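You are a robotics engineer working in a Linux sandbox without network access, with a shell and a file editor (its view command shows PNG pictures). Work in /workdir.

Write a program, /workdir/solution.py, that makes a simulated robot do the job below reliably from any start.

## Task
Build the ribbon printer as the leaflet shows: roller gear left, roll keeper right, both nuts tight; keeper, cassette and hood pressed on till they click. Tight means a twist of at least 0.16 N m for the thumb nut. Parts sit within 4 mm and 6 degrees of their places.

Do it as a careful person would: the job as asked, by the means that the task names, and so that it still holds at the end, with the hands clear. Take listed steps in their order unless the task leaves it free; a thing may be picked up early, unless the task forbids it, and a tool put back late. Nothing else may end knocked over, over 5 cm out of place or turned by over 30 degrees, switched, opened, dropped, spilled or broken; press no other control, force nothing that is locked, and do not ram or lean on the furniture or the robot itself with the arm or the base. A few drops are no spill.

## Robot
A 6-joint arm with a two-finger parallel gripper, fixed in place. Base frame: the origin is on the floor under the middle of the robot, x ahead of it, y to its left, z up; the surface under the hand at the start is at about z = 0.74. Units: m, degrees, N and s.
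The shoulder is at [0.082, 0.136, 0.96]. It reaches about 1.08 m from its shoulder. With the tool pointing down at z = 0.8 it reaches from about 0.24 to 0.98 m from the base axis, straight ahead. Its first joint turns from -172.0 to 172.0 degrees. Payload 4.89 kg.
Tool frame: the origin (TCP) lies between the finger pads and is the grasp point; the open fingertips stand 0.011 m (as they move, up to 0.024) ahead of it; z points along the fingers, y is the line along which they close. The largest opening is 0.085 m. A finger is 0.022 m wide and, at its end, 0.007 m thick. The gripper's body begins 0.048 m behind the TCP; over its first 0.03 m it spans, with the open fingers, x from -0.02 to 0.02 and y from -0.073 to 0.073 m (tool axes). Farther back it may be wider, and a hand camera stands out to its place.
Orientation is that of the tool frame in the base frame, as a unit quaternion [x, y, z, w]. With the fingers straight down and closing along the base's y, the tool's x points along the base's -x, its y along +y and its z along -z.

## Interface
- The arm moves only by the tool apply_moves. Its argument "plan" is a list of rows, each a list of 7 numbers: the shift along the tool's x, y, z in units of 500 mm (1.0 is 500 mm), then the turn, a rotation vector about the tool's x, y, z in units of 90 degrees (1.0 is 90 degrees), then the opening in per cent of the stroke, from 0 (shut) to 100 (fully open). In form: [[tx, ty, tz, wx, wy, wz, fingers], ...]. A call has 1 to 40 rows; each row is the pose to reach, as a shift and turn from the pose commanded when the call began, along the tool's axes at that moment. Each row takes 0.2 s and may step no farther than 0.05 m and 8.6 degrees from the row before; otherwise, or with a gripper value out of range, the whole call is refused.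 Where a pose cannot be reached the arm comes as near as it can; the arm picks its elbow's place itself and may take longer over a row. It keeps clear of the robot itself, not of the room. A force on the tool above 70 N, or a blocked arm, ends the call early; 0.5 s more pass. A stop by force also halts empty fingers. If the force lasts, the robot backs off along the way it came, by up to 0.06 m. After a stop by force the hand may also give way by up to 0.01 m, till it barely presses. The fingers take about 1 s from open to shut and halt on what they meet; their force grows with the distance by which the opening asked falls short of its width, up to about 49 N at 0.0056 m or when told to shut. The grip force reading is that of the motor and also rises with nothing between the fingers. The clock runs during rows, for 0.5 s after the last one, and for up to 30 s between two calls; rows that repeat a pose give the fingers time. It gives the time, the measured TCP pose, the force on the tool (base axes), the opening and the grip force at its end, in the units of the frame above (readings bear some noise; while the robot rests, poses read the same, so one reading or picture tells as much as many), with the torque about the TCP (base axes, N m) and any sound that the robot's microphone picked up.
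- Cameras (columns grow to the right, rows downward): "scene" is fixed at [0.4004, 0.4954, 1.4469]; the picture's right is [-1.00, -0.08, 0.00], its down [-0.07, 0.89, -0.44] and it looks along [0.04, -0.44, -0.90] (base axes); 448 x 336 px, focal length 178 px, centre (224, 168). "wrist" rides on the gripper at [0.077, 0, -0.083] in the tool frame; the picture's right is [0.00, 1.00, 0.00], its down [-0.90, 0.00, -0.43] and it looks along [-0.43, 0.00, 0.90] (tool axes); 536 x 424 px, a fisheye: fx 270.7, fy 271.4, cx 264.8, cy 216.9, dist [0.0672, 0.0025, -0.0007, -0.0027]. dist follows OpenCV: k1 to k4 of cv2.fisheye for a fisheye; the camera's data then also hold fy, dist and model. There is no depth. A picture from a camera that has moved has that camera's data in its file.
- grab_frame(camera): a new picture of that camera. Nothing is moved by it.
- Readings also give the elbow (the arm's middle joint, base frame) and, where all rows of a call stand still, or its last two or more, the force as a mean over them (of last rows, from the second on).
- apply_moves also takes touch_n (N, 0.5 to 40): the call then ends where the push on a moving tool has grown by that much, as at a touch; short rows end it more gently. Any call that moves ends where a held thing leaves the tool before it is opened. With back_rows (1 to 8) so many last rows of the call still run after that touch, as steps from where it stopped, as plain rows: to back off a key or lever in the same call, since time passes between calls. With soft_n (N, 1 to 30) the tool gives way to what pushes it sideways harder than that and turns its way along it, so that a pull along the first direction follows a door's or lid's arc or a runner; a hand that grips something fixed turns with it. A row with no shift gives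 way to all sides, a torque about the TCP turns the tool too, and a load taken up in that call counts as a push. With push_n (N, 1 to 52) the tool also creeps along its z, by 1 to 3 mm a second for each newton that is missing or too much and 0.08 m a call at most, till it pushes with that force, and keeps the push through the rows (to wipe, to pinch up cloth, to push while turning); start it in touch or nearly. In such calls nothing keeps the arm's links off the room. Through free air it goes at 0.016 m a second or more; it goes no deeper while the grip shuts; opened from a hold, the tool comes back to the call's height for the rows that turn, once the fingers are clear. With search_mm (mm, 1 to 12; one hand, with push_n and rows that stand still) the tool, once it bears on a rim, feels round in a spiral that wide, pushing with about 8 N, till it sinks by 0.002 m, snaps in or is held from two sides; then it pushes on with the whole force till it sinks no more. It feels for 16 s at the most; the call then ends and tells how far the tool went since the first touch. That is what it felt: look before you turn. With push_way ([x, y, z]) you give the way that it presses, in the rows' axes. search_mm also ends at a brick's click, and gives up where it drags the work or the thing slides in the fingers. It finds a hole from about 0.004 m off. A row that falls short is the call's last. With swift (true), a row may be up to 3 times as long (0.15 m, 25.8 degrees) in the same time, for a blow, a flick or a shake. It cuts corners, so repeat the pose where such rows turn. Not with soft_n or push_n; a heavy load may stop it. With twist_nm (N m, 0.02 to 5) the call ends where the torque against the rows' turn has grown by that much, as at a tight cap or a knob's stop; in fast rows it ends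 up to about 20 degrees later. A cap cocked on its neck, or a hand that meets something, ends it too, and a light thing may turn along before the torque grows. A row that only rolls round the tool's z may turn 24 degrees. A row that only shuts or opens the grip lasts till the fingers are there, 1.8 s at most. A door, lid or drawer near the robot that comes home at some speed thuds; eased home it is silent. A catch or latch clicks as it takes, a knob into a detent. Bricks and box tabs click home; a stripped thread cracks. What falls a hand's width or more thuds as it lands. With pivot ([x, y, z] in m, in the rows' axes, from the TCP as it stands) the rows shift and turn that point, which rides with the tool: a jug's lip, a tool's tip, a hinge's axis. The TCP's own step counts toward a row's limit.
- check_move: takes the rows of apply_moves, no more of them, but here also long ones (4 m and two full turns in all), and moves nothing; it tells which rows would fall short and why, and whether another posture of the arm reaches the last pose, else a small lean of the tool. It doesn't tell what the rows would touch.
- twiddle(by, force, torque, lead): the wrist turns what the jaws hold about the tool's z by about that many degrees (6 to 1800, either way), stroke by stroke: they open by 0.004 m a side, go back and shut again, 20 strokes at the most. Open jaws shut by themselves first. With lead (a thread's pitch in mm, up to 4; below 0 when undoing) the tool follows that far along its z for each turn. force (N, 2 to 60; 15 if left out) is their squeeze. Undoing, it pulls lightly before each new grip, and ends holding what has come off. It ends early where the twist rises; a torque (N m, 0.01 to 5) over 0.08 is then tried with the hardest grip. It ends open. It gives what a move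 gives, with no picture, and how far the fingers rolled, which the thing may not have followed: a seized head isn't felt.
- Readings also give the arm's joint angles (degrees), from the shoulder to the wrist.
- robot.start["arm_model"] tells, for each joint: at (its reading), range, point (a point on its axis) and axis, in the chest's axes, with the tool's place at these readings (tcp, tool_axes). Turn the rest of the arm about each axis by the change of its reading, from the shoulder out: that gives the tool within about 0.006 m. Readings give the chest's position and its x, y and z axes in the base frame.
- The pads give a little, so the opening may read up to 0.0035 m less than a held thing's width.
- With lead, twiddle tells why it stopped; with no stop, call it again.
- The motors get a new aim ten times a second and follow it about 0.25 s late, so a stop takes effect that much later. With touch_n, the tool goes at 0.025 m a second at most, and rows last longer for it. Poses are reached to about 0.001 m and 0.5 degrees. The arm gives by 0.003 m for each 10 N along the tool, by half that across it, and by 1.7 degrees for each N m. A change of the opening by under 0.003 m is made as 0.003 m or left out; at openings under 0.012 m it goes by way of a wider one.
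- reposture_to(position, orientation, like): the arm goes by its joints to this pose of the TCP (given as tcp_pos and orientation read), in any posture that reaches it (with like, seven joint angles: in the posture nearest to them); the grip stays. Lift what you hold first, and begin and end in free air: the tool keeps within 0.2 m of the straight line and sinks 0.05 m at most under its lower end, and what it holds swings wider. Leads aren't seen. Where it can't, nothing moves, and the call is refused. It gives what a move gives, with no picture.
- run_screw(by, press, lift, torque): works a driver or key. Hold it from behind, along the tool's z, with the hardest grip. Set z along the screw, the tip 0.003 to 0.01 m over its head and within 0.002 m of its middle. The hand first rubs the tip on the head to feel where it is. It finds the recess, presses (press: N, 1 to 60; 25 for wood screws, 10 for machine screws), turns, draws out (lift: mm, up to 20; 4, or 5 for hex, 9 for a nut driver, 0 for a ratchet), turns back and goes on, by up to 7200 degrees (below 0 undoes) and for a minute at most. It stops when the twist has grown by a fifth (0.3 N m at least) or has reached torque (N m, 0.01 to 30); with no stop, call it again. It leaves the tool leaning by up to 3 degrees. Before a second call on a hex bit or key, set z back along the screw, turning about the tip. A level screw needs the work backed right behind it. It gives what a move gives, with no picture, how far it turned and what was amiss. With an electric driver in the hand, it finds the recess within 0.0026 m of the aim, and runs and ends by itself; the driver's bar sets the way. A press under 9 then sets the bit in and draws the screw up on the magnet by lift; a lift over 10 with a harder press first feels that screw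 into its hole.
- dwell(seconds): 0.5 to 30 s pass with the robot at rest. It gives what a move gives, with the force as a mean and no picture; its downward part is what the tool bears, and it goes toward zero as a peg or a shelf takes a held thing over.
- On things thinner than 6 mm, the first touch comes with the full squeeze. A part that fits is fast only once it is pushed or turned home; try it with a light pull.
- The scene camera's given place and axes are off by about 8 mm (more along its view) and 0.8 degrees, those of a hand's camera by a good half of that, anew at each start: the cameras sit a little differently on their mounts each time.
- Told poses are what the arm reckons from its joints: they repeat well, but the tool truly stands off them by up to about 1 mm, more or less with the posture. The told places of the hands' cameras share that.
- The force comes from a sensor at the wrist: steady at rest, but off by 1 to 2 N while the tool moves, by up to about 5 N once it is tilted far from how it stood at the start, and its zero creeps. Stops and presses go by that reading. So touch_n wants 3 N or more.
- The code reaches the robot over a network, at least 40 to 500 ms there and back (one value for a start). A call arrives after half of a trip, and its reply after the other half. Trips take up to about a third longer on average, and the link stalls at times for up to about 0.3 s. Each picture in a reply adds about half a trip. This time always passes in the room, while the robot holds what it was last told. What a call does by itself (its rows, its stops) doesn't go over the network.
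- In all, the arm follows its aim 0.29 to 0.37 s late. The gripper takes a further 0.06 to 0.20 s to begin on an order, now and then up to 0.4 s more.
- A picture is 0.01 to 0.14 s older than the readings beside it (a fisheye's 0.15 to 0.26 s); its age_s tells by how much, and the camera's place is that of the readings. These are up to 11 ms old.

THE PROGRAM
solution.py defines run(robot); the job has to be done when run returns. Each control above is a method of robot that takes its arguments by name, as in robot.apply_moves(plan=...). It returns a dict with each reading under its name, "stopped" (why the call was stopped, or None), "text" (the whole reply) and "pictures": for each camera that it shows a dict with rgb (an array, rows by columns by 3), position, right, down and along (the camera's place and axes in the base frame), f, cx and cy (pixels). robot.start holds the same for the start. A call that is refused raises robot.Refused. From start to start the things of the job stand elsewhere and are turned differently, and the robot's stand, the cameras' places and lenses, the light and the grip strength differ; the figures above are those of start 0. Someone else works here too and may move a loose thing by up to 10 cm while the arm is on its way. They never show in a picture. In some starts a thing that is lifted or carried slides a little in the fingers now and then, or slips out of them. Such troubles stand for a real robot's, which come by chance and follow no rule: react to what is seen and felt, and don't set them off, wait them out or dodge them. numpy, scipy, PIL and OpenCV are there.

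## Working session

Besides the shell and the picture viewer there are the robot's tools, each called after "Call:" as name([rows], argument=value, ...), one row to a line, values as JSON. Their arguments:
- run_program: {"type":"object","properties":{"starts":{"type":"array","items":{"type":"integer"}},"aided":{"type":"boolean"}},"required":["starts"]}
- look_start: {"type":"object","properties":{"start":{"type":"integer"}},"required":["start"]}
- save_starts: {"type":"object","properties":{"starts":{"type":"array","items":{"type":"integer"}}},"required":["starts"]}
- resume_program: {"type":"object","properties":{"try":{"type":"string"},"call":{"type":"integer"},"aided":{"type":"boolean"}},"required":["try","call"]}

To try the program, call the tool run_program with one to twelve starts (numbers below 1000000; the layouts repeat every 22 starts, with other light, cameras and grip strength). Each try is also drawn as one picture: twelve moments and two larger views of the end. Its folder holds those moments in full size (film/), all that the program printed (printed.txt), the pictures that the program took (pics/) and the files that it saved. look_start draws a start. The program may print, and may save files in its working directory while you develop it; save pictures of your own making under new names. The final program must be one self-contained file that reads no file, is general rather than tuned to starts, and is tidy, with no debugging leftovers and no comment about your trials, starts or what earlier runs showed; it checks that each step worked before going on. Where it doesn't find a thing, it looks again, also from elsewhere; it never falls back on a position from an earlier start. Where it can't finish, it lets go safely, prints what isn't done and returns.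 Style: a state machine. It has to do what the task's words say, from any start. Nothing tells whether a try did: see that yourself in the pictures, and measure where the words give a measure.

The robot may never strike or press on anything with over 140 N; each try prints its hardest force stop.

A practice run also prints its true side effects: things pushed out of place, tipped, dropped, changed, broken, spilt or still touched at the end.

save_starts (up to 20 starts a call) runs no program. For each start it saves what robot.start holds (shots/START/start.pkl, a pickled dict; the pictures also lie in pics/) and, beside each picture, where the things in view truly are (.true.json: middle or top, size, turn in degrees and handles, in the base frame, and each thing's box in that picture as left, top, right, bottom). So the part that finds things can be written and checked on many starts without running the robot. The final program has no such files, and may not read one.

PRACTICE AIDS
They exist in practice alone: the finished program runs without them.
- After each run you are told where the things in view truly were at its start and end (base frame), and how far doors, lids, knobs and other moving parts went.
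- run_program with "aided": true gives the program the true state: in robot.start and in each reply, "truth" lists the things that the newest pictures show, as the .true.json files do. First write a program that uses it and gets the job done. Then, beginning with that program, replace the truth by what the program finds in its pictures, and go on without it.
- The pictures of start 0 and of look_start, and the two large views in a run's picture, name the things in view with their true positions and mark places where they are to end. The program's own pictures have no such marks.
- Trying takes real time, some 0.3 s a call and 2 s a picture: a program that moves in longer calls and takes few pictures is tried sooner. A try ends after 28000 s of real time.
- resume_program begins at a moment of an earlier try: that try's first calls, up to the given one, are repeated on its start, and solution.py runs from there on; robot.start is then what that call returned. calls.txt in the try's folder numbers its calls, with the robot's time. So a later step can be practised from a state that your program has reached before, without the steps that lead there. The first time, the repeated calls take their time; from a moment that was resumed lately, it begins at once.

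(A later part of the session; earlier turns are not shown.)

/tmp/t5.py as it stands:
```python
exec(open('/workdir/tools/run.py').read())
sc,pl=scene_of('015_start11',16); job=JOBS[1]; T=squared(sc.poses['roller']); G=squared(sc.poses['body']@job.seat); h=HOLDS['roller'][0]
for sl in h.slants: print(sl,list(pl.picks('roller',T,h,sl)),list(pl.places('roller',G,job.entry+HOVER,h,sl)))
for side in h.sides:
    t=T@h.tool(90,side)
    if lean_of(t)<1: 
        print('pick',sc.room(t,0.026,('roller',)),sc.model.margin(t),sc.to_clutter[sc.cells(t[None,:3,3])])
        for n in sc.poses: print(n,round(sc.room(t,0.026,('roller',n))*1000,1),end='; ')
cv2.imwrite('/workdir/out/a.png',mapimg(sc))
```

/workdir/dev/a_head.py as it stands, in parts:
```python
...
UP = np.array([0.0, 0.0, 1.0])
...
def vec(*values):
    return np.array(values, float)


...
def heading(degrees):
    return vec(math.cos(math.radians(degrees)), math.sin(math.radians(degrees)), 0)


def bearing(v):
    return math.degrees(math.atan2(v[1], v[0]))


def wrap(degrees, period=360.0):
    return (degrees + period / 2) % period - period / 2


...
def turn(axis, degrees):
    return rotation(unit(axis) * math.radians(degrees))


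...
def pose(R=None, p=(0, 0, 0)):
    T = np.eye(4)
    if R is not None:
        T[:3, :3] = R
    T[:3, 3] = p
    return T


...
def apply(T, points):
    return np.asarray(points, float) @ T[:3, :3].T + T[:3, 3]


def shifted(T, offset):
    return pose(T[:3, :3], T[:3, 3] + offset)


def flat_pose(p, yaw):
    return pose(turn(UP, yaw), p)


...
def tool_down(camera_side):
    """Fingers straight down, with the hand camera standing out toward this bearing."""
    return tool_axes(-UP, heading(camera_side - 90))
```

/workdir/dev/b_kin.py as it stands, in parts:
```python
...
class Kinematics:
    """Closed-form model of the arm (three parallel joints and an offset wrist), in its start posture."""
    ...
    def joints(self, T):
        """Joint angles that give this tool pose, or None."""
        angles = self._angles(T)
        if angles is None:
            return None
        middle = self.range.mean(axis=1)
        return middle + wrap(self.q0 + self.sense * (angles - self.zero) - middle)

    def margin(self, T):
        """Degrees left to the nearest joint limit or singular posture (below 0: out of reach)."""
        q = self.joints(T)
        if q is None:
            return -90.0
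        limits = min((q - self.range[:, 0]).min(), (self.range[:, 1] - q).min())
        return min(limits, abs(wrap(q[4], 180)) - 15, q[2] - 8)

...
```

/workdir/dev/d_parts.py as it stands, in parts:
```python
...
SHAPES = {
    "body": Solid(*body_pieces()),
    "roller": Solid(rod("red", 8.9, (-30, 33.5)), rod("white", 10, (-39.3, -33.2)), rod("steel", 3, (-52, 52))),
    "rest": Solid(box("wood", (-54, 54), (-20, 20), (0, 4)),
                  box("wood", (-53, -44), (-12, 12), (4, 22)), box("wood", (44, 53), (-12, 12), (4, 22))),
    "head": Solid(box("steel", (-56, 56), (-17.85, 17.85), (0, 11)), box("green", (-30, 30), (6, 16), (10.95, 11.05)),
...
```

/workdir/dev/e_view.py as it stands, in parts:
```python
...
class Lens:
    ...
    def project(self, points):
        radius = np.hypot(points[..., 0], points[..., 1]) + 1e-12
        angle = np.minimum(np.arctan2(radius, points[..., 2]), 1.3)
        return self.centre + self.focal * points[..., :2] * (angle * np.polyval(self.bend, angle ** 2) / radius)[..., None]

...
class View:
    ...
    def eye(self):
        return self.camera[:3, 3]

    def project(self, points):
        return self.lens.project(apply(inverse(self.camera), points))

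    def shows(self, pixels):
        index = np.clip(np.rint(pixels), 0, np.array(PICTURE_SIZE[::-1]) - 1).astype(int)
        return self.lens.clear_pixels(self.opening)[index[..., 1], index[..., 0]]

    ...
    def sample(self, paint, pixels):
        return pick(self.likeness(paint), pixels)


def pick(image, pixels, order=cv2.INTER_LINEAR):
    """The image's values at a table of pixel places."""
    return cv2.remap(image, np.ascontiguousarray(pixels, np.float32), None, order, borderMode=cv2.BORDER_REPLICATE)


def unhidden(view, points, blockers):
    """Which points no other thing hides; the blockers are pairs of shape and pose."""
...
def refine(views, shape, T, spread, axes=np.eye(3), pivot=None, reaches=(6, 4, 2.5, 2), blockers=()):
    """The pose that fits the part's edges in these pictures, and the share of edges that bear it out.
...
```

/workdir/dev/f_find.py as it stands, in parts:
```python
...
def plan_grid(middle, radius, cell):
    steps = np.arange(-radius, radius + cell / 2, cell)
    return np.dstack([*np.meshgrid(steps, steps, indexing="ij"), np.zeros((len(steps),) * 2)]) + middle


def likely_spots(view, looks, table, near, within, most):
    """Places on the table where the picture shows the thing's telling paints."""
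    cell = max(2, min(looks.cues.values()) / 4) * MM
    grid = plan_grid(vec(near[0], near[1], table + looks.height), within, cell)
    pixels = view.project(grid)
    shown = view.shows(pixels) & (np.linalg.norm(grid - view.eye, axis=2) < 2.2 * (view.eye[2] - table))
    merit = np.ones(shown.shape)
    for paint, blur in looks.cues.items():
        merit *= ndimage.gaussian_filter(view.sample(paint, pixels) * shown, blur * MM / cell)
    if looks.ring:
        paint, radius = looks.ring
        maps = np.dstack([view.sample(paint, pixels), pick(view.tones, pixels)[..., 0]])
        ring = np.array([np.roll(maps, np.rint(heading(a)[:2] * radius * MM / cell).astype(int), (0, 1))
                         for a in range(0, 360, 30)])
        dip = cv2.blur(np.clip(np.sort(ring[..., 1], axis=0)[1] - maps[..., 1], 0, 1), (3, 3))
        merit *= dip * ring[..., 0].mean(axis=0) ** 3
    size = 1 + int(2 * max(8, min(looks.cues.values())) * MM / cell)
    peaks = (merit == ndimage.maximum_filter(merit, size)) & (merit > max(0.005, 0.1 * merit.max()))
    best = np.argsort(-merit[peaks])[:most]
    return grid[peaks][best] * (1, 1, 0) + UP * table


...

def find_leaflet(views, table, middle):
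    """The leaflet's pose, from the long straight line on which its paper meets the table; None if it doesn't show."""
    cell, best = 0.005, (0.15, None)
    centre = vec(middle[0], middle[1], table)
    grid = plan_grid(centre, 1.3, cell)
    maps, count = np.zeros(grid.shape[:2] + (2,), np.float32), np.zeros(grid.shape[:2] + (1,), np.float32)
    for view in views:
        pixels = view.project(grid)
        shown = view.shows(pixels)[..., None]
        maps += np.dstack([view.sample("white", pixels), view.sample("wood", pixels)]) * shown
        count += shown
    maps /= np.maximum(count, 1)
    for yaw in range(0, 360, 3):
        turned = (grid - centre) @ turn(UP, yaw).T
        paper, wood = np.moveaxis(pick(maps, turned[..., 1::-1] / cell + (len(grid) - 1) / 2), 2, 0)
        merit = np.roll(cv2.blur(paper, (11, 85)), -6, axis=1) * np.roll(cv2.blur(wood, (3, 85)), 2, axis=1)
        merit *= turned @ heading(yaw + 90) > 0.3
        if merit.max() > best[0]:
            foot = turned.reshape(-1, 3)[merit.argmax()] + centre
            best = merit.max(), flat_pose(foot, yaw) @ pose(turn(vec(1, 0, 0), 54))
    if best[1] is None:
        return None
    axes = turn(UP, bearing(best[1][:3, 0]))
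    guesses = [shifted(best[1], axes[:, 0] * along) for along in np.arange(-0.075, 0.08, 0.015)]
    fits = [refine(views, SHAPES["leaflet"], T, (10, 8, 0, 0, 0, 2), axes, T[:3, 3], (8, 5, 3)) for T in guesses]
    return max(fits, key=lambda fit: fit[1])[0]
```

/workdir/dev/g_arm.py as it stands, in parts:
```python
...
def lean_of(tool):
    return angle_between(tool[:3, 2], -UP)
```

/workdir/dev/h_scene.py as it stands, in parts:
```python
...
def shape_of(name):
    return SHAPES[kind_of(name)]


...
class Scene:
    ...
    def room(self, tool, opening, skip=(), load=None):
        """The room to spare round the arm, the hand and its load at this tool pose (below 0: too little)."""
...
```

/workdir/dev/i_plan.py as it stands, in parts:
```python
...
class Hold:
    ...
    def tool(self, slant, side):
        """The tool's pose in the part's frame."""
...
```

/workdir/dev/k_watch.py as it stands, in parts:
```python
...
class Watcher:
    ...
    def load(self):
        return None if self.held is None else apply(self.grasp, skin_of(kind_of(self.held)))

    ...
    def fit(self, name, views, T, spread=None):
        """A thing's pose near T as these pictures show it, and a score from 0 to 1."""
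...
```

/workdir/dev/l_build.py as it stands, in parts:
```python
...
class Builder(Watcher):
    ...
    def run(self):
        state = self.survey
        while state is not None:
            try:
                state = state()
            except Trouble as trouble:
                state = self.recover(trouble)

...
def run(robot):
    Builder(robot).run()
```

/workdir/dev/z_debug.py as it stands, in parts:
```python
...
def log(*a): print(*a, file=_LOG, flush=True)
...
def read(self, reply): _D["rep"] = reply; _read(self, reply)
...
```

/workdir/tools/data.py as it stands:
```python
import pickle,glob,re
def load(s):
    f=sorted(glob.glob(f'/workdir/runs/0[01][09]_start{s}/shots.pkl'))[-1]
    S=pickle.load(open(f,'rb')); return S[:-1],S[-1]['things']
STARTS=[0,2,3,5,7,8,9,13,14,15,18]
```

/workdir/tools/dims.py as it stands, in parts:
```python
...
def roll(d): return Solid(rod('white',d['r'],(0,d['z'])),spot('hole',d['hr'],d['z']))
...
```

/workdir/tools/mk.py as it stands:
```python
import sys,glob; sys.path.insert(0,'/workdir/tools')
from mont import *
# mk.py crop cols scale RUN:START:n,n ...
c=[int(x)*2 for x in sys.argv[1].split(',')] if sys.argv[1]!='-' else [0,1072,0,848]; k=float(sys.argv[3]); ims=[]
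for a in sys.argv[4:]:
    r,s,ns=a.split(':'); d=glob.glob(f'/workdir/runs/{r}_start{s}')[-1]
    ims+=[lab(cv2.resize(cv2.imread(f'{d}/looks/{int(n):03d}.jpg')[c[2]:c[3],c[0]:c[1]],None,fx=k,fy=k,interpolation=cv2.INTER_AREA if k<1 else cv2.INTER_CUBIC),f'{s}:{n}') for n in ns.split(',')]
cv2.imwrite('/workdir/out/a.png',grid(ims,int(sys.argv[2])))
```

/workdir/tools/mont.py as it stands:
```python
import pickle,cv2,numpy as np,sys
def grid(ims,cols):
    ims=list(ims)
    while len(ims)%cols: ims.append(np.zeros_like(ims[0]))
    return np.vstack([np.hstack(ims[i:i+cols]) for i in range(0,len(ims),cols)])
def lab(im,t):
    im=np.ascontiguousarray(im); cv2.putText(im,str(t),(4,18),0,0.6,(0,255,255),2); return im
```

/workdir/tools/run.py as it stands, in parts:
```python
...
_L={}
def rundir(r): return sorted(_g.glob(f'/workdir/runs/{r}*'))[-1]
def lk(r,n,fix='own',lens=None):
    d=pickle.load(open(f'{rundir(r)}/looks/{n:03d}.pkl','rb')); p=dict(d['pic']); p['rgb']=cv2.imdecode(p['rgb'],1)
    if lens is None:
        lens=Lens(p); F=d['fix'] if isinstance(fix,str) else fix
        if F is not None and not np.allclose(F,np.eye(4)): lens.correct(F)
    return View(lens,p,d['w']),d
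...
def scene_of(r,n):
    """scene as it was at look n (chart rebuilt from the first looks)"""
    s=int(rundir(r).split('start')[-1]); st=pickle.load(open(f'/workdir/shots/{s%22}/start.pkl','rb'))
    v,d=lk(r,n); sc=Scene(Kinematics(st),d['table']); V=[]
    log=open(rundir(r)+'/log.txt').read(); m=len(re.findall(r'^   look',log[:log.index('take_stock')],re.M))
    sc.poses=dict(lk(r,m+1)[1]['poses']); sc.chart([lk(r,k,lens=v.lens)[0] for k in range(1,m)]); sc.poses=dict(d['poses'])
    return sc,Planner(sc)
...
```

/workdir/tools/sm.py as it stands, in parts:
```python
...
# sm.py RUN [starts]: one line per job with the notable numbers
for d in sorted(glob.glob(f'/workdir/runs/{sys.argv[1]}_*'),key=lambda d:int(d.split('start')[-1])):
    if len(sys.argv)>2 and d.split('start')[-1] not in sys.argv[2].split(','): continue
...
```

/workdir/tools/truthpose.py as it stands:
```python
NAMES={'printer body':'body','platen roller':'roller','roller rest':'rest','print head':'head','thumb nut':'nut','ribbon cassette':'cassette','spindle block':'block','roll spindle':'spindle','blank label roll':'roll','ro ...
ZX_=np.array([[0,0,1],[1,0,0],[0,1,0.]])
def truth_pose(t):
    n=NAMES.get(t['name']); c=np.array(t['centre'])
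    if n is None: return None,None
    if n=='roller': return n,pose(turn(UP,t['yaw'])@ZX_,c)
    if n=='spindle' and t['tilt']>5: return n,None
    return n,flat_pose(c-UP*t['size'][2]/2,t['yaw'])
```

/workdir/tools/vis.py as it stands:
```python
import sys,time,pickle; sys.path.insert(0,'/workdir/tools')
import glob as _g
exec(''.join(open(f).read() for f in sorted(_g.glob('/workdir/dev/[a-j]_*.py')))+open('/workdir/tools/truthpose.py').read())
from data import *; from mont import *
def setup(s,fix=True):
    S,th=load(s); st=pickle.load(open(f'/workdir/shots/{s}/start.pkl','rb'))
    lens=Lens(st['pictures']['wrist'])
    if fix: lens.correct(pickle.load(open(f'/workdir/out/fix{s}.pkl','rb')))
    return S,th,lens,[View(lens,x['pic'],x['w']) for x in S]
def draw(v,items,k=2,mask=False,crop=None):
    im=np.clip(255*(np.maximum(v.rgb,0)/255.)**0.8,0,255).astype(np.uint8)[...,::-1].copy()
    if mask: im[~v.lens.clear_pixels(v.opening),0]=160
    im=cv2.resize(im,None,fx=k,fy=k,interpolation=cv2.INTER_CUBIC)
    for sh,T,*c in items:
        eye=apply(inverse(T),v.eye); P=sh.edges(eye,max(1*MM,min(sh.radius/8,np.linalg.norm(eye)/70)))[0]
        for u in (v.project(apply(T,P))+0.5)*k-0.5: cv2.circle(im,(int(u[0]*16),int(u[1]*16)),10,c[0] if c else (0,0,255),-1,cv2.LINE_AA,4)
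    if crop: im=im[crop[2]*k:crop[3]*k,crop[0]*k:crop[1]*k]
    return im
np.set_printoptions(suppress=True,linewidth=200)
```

```bash
cd /workdir; cat >> /tmp/t5.py <<'EOF'
print()
for sl,side in ((90,180),(-90,0),(90,0),(-90,180)):
    t=G@h.tool(sl,side); print(sl,side,round(lean_of(t)),'margin',sc.model.margin(t),sc.model.joints(t))
    if lean_of(t)<1:
        for n in sc.poses: print(n,round(sc.room(t,0.026,('roller',n))*1000,1),end='; ')
        print()
print(sc.poses['body'][:3,3],sc.table)
EOF
python /tmp/t5.py | tail -8; grep -n "fit body" runs/015_start11/log.txt
```

```text
leaflet 7.0; body 7.0; roller 7.0; head 7.0; nut 1 7.0; nut 2 7.0; cassette 7.0; roll 7.0; keeper 7.0; hood 7.0; block 7.0; rest 11.1; spindle 7.0; 
90 180 0 margin 38.83415223953415 [  51.26    43.339   84.22   127.563   90.001 -136.166]
leaflet 4.2; body -80.2; roller -80.2; head -80.2; nut 1 -80.2; nut 2 -80.2; cassette -80.2; roll -80.2; keeper -80.2; hood -80.2; block -80.2; rest -80.2; spindle -80.2; 
-90 0 0 margin 68.66112209048566 [ 51.26   43.339  84.22  127.563  90.001  43.834]
leaflet 4.2; body -74.7; roller -74.7; head -74.7; nut 1 -74.7; nut 2 -74.7; cassette -74.7; roll -74.7; keeper -74.7; hood -74.7; block -74.7; rest -74.7; spindle -74.7; 
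90 0 180 margin -90.0 None
-90 180 180 margin -90.0 None
[0.386 0.7   0.741] 0.7405424543617284
```

View /workdir/out/a.png

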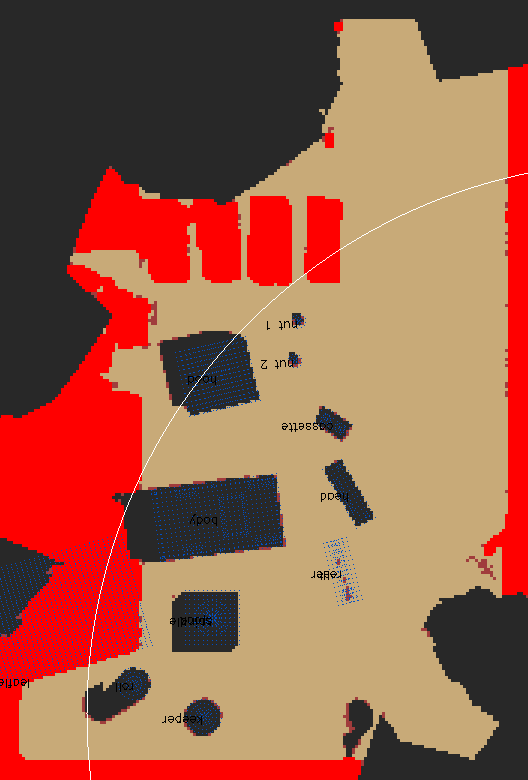

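```bash
cd /workdir; head -24 runs/015_start11/log.txt | cut -c1-100 | grep -v fit; python tools/mk.py - 4 0.42 015:11:1,2,3,4,5,6,7,8
```

```text
survey spindle
   2s apply 7  d [119.5 26.5 -20.5] z329.6 w85.3/0   
   look 1
   24s apply 9  d [-90.6 209.9 0.1] z329.8 w85.3/0   
   look 2
   44s apply 9  d [-163.2 160.5 0.7] z330.6 w85.3/0   
   look 3
      body[0.57 0.21] roller[0.57 0.21] head[0.70] nut[0.63 0.63 0.06] cassette[0.64 0.03] spindle[0
     cpu 55
calibrate spindle
   68s apply 22  d [-61.3 64.9 -186.3] z144.1 w85.3/0   
   look 4
   74s apply 23  d [0.0 0.2 0.4] z144.8 w85.3/0   
   look 5
   79s apply 23  d [-0.2 0.3 0.7] z145.5 w85.3/0   
   look 6
```

View /workdir/out/a.png

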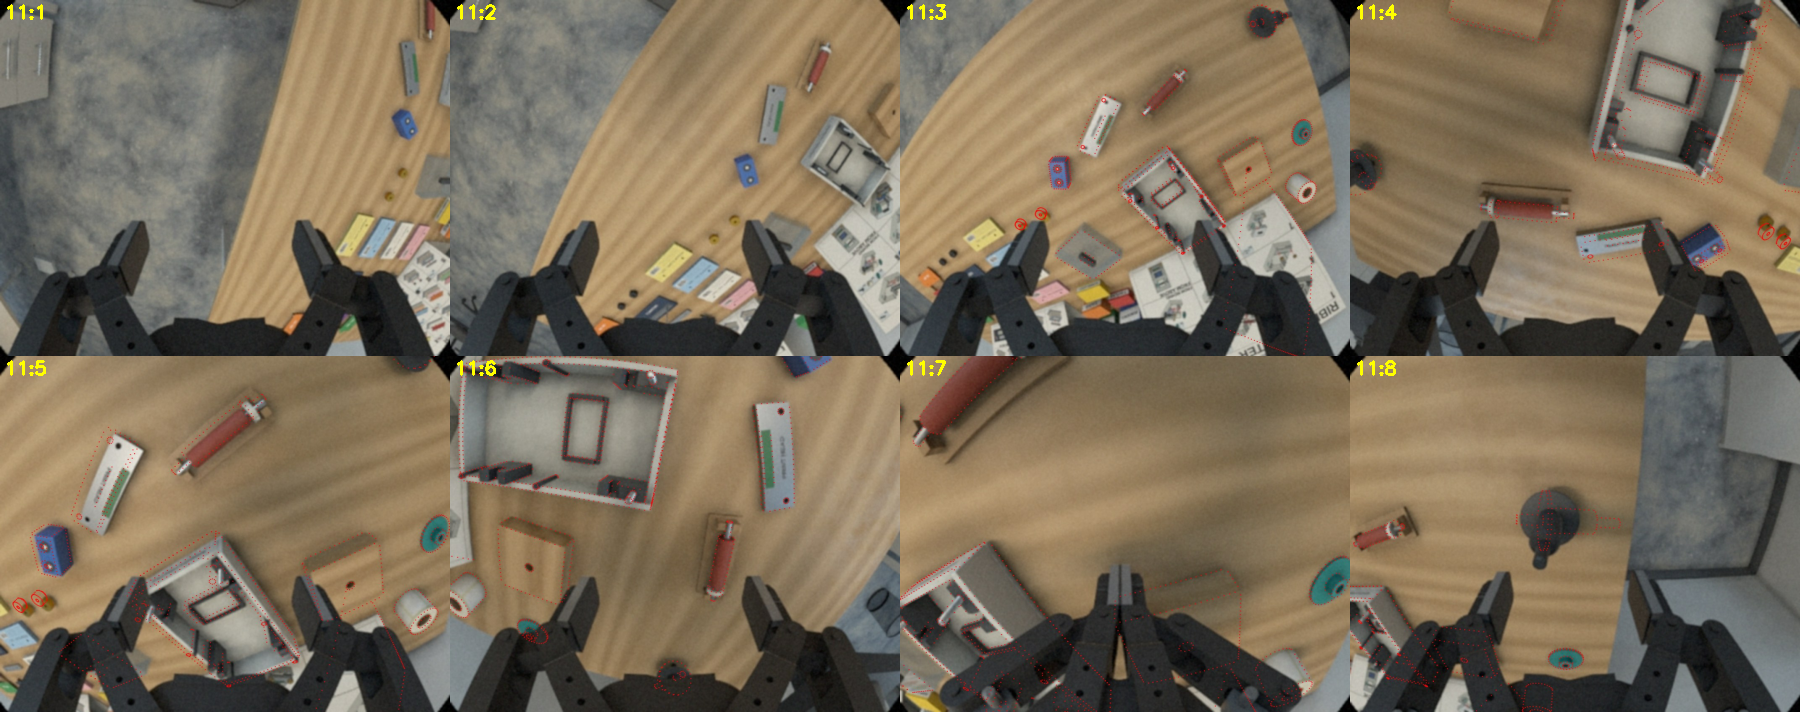

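```bash
cd /workdir; python - <<'EOF'
p='dev/f_find.py'; s=open(p).read()
s=s.replace("def find_leaflet(views, table, middle):","def find_leaflet(views, table, middle, blockers):")
s=s.replace('''        shown = view.shows(pixels)[..., None]
        maps += np.dstack([view.sample("white", pixels), view.sample("wood", pixels)]) * shown
        count += shown
''','''        shown = view.shows(pixels)
        shown[shown] = unhidden(view, grid[shown], blockers)
        maps += np.dstack([view.sample("white", pixels), view.sample("wood", pixels)]) * shown[..., None]
        count += shown[..., None]
''')
s=s.replace('''    guesses = [shifted(best[1], axes[:, 0] * along) for along in np.arange(-0.075, 0.08, 0.015)]
    fits = [refine(views, SHAPES["leaflet"], T, (10, 8, 0, 0, 0, 2), axes, T[:3, 3], (8, 5, 3)) for T in guesses]
''','''    guesses = [shifted(best[1], axes[:, 0] * along) for along in np.arange(-0.105, 0.11, 0.015)]
    fits = [refine(views, SHAPES["leaflet"], T, (10, 8, 0, 0, 0, 2), axes, T[:3, 3], (8, 5, 3), blockers) for T in guesses]
''')
open(p,'w').write(s)
EOF
cat > /tmp/t6.py <<'EOF'
exec(open('/workdir/tools/run.py').read())
import ast
for r in sorted(_g.glob(f'/workdir/runs/{sys.argv[1]}_*')):
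    r=r.split('/')[-1]; log=open(rundir(r+'')+'/log.txt').read() if 0 else open(f'/workdir/runs/{r}/log.txt').read()
    rundir=lambda x,r=r:f'/workdir/runs/{r}'
    m0=len(re.findall(r'^   look',log[:log.index('\ncalibrate')],re.M)); m=len(re.findall(r'^   look',log[:log.index('take_stock')],re.M))
    v,d=lk(r,m); tl=None
    for k in range(1,m+8):
        for t in lk(r,k)[1]['truth']:
            if t['name']=='leaflet' and tl is None: tl=t
    bl=[(shape_of(n),T) for n,T in d['poses'].items() if n!='leaflet']; out=[]
    for V in ([lk(r,k,fix=None)[0] for k in range(1,m0+1)],[lk(r,k,lens=v.lens)[0] for k in range(1,m)]):
        t0=time.time(); L=find_leaflet(V,0.74,vec(0.06,0,0),bl)
        out.append(None if L is None else (np.round((apply(L,SHAPES['leaflet'].centre)-tl['centre'])*1000),round(wrap(bearing(L[:3,0])-tl['yaw']),1),round(time.time()-t0)))
    print(r,m0,out)
EOF
python /tmp/t6.py 015
```

```text
015_start1 3 [(array([-0., -0., -0.]), 0.1, 3), (array([ 2.,  1., -0.]), -0.3, 4)]
015_start10 3 [(array([-1., -9., -0.]), 0.2, 3), (array([-1.,  1., -0.]), 0.4, 3)]
015_start11 3 [(array([-134.,   -1.,   -0.]), -74.2, 3), (array([-199.,  219.,   -0.]), -74.6, 3)]
015_start17 3 [(array([ 7., -5., -0.]), 0.3, 3), (array([ 7.,  1., -0.]), -0.1, 4)]
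015_start4 3 [(array([11.,  2., -0.]), -1.2, 3), (array([ 5.,  2., -0.]), -0.4, 4)]
015_start6 4 [(array([ 9.,  4., -0.]), 0.2, 3), (array([ 3.,  4., -0.]), -0.4, 4)]
```

```bash
cd /workdir; python - <<'EOF'
p='dev/f_find.py'; s=open(p).read()
a=s.index("def find_leaflet(")
s=s[:a]+'''def find_leaflet(views, near, blockers):
    """The leaflet's pose, from the line near this point of the table where printed paper meets wood; or None."""
    cell, best = 0.005, (0.02, None)
    grid = plan_grid(near, 0.7, cell)
    maps, count = np.zeros(grid.shape, np.float32), np.zeros(grid.shape[:2] + (1,), np.float32)
    for view in views:
        pixels = view.project(grid)
        shown = view.shows(pixels)
        shown[shown] = unhidden(view, grid[shown], blockers)
        brightness = view.tones[..., 0]
        ink = np.float32(cv2.blur(brightness, (9, 9)) - brightness > 0.06)
        layers = [view.sample("white", pixels), view.sample("wood", pixels), pick(ink, pixels)]
        maps += np.dstack(layers) * shown[..., None]
        count += shown[..., None]
    maps /= np.maximum(count, 1)
    for yaw in range(0, 360, 3):
        turned = (grid - near) @ turn(UP, yaw).T
        paper, wood, ink = np.moveaxis(pick(maps, turned[..., 1::-1] / cell + (len(grid) - 1) / 2), 2, 0)
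        merit = np.roll(cv2.blur(paper, (11, 85)), -6, axis=1) * np.roll(cv2.blur(wood, (3, 85)), 2, axis=1)
        merit *= np.minimum(1, 10 * np.roll(cv2.blur(ink, (31, 61)), -20, axis=1))
        merit *= (turned @ heading(yaw + 90) > 0) / (1 + (np.linalg.norm(turned, axis=2) / 0.35) ** 4)
        if merit.max() > best[0]:
            foot = turned.reshape(-1, 3)[merit.argmax()] + near
            best = merit.max(), flat_pose(foot, yaw) @ pose(turn(vec(1, 0, 0), 54))
    if best[1] is None:
        return None
    axes = turn(UP, bearing(best[1][:3, 0]))
    guesses = [shifted(best[1], axes[:, 0] * along) for along in np.arange(-0.105, 0.11, 0.015)]
    fits = [refine(views, SHAPES["leaflet"], T, (10, 8, 0, 0, 0, 2), axes, T[:3, 3], (8, 5, 3), blockers) for T in guesses]
    return max(fits, key=lambda fit: fit[1])[0]
'''
open(p,'w').write(s)
EOF
sed -i "s/find_leaflet(V,0.74,vec(0.06,0,0),bl)/find_leaflet(V,d['poses']['body'][:3,3],bl)/" /tmp/t6.py; python /tmp/t6.py 015
cat > /tmp/t7.py <<'EOF'
exec(open('/workdir/tools/vis.py').read())
for s in STARTS:
    S,th,lens,V=setup(s,False); V=[v for v in V if v.eye[2]>1.05]; bl=[(SHAPES[n],T) for n,T in map(truth_pose,th) if n and T is not None]
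    tl=[t for t in th if t['name']=='leaflet']; B=[T for n,T in map(truth_pose,th) if n=='body'][0]
    L=find_leaflet(V,B[:3,3],bl); c=apply(L,SHAPES['leaflet'].centre)
    print(s,len(V),min([(np.round((c-t['centre'])*1000).tolist(),round(wrap(bearing(L[:3,0])-t['yaw']),1)) for t in tl],key=lambda x:np.abs(x[0]).sum()) if tl else c,end='; ')
EOF
python /tmp/t7.py
```

```text
015_start1 3 [(array([-0., -0., -0.]), 0.1, 1), (array([ 2.,  1., -0.]), -0.3, 2)]
015_start10 3 [(array([-1., -9., -0.]), 0.2, 1), (array([-1.,  1., -0.]), 0.4, 2)]
015_start11 3 [(array([ 2., -5., -0.]), 0.1, 1), (array([ 5.,  4., -0.]), -0.1, 2)]
015_start17 3 [(array([ 7., -5., -0.]), 0.3, 1), (array([ 7.,  1., -0.]), -0.1, 2)]
015_start4 3 [(array([ 6.,  2., -0.]), -1.1, 1), (array([ 5.,  2., -0.]), -0.4, 2)]
015_start6 4 [(array([ 3.,  4., -0.]), 0.1, 2), (array([ 3.,  4., -0.]), -0.4, 3)]
0 3 [0.9874581  0.46839312 0.8726494 ]; 2 3 [0.53799565 0.87414219 0.8726494 ]; 3 4 ([1.0, 3.0, -0.0], 0.5); 5 3 [1.1317069  0.09064757 0.8726494 ]; 7 4 [0.53332796 0.87231216 0.8726494 ]; 8 4 ([-2.0, -6.0, -0.0], -0.5); 9 4 [ 1.03038587 -0.23356212  0.8726494 ]; 13 3 ([7.0, 3.0, -0.0], -0.0); 14 4 [ 0.44604641 -0.93961794  0.8726494 ]; 15 3 ([82.0, 2.0, -0.0], -0.1); 18 3 ([2.0, 5.0, -0.0], 0.1); 
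```

```bash
cd /workdir; cat tools/t_plan.py | head -50; cat > /tmp/t8.py <<'EOF'
import json,glob,math
N={'printer body':'body','platen roller':'roller','print head':'head','thumb nut':'nut','ribbon cassette':'cass','spindle block':'block','roll spindle':'spin','blank label roll':'roll','roll keeper':'keep','roll hood':'hood'}
for s in range(22):
    th={}
    for f in glob.glob(f'/workdir/shots/{s}/**/*.true.json',recursive=True):
        j=json.load(open(f)); j=j if isinstance(j,list) else j.get('things',j)
        for t in j:
            if t['name'] in N: th[(t['name'],tuple(t['centre']))]=t
    print(s,' '.join(f"{N[n]}:{math.hypot(c[0]-0.06,c[1]):.3f}@{(t['yaw']-math.degrees(math.atan2(c[1],c[0]-.06))+90)%180-90:.0f}" for (n,c),t in th.items() if math.hypot(c[0]-0.06,c[1])>0.89))
EOF
python /tmp/t8.py
```

```text
exec(open('tools/vis.py').read())
for s in [int(a) for a in sys.argv[1:]]:
    S,th,lens,V=setup(s); sv=[v for v,x in zip(V,S) if x['name']=='survey']; st=pickle.load(open(f'/workdir/shots/{s}/start.pkl','rb'))
    sc=Scene(Kinematics(st),0.74); k=0
    for t in th:
        n,T=truth_pose(t)
        if n=='nut': k+=1; n=f'nut {k}'
        if n=='spindle' and T is None:
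            v=[v for v,x in zip(V,S) if x['name']=='roll spindle']; T=max(sightings(v[0],n,0.74,t['centre'],0.05),key=lambda x:x[0])[1]; T=refine(v,SHAPES[n],T,(6,6,6,6,6,6))[0]; print('spindle tilt',t['tilt'],angle_between(T[:3,2],UP),apply(T,SHAPES[n].centre)-t['centre'])
        if n: sc.put(n,T)
    sc.put('leaflet',find_leaflet(sv,0.74,vec(.06,0))); sc.chart(sv); P=Planner(sc); out=[]
    for j in JOBS:
        t0=time.time()
        if j.part=='reel':
            T=sc.poses['spindle']; [sc.remove(n) for n in('spindle','roll','keeper')]; sc.put('reel',T)
        goal=sc.poses[j.base]@j.seat; sl=[0] if 'nut' in j.part else None
        m=P.move(j.part,sc.poses[j.part],goal,j.entry+0.01,sl); tag=''
        if m is None: m=P.stopover(j.part,sc.poses[j.part],goal,j.entry+0.01,sl); tag='*'
        if m is None: out.append(f'{j.part}:NONE')
        else:
            ld=apply(inverse(m.pick)@sc.poses[j.part],skin_of(kind_of(j.part)))
            r=sc.route(shifted(m.pick,UP*0.03),shifted(m.place,UP*(j.entry+0.01)),m.hold.width,ld,(j.part,))
            out.append(f'{j.part}{tag}:{m.cost:.1f} {lean_of(m.pick):.0f}/{lean_of(m.place):.0f} h{max(T[2,3] for T in r)*1000-740 if r else -1:.0f} {time.time()-t0:.0f}s')
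        sc.put(j.part,goal)
    print(s,' | '.join(out),flush=True)
0 hood:0.928@86
1 hood:0.894@-72
2 head:1.027@79 nut:0.951@55
3 
4 hood:0.922@-51 nut:0.933@-14
5 cass:1.031@-78 hood:0.907@-41
6 hood:1.009@46 nut:0.895@-86 nut:0.915@-48
7 cass:0.974@-27 hood:0.960@-44
8 head:0.992@63 cass:0.893@-10 nut:0.927@56
9 hood:0.900@-45
10 hood:0.940@-29
11 hood:0.901@52
12 head:0.970@-45 hood:1.006@52 nut:0.905@38
13 cass:0.912@50 hood:1.004@-41
14 hood:0.953@-24
15 cass:1.040@47
16 cass:0.890@-27 hood:0.955@-54
17 hood:0.941@-35
18 cass:0.966@10
19 
20 cass:0.911@87 nut:0.975@-56
21 hood:0.895@-39
```

```bash
cd /workdir; cat > /tmp/t9.py <<'EOF'
exec(open('/workdir/tools/vis.py').read())
st=pickle.load(open(f'/workdir/shots/2/start.pkl','rb')); K=Kinematics(st)
print('phi',list(range(-180,180,20)))
for tilt in (0,24,36,48,60,70):
  for flip in (0,180):
    row=[]
    for phi in range(-180,180,20):
        R=turn(heading(phi+90),-tilt)@tool_down(phi+180+flip); best=0
        for r in np.arange(0.8,1.15,0.005):
            tip=K.base*(1,1,0)+vec(r,0,0.748)
            if K.margin(pose(R,tip-R[:,2]*0.012))>5: best=r
        row.append(f'{best*1000:4.0f}')
    print(tilt,'cam low' if not flip else 'cam top',' '.join(row))
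EOF
python /tmp/t9.py
```

```text
phi [-180, -160, -140, -120, -100, -80, -60, -40, -20, 0, 20, 40, 60, 80, 100, 120, 140, 160]
0 cam low    0  920  920  920  920  920  920  920  920  920  920  920  920  920  920  920  920  920
0 cam top  920  920  920  920  920  920  920  920  920    0  920  920  920  920  920  920  920  920
24 cam low    0  810  830  860  895  930  965  990 1005 1015 1010  990  965  930  895  855  830    0
24 cam top  805  810  830  860  895  930  965  990 1005  810 1010  990  965  930  895  855  830  810
36 cam low    0    0    0  830  880  930  980 1015 1040 1045 1040 1020  985  935  875  825    0    0
36 cam top    0    0    0  830  880  930  980 1015 1040    0 1040 1020  985  935  875  825    0    0
48 cam low    0    0    0    0  865  930  985 1025 1055 1065 1060 1035  995  930  855    0    0    0
48 cam top    0    0    0    0  865  930  985 1025 1055    0 1060 1035  995  930  855    0    0    0
60 cam low    0    0    0    0  845  925  975 1020 1055 1070 1065 1035 1000  925  830    0    0    0
60 cam top    0    0    0    0  845  925  975 1020    0    0 1065 1035 1000  925  830    0    0    0
70 cam low    0    0    0    0  825  915  955 1005 1045 1065 1050 1020  990  910  800    0    0    0
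70 cam top    0    0    0    0  825  915  955 1005    0    0 1050 1020  990  910  800    0    0    0
```

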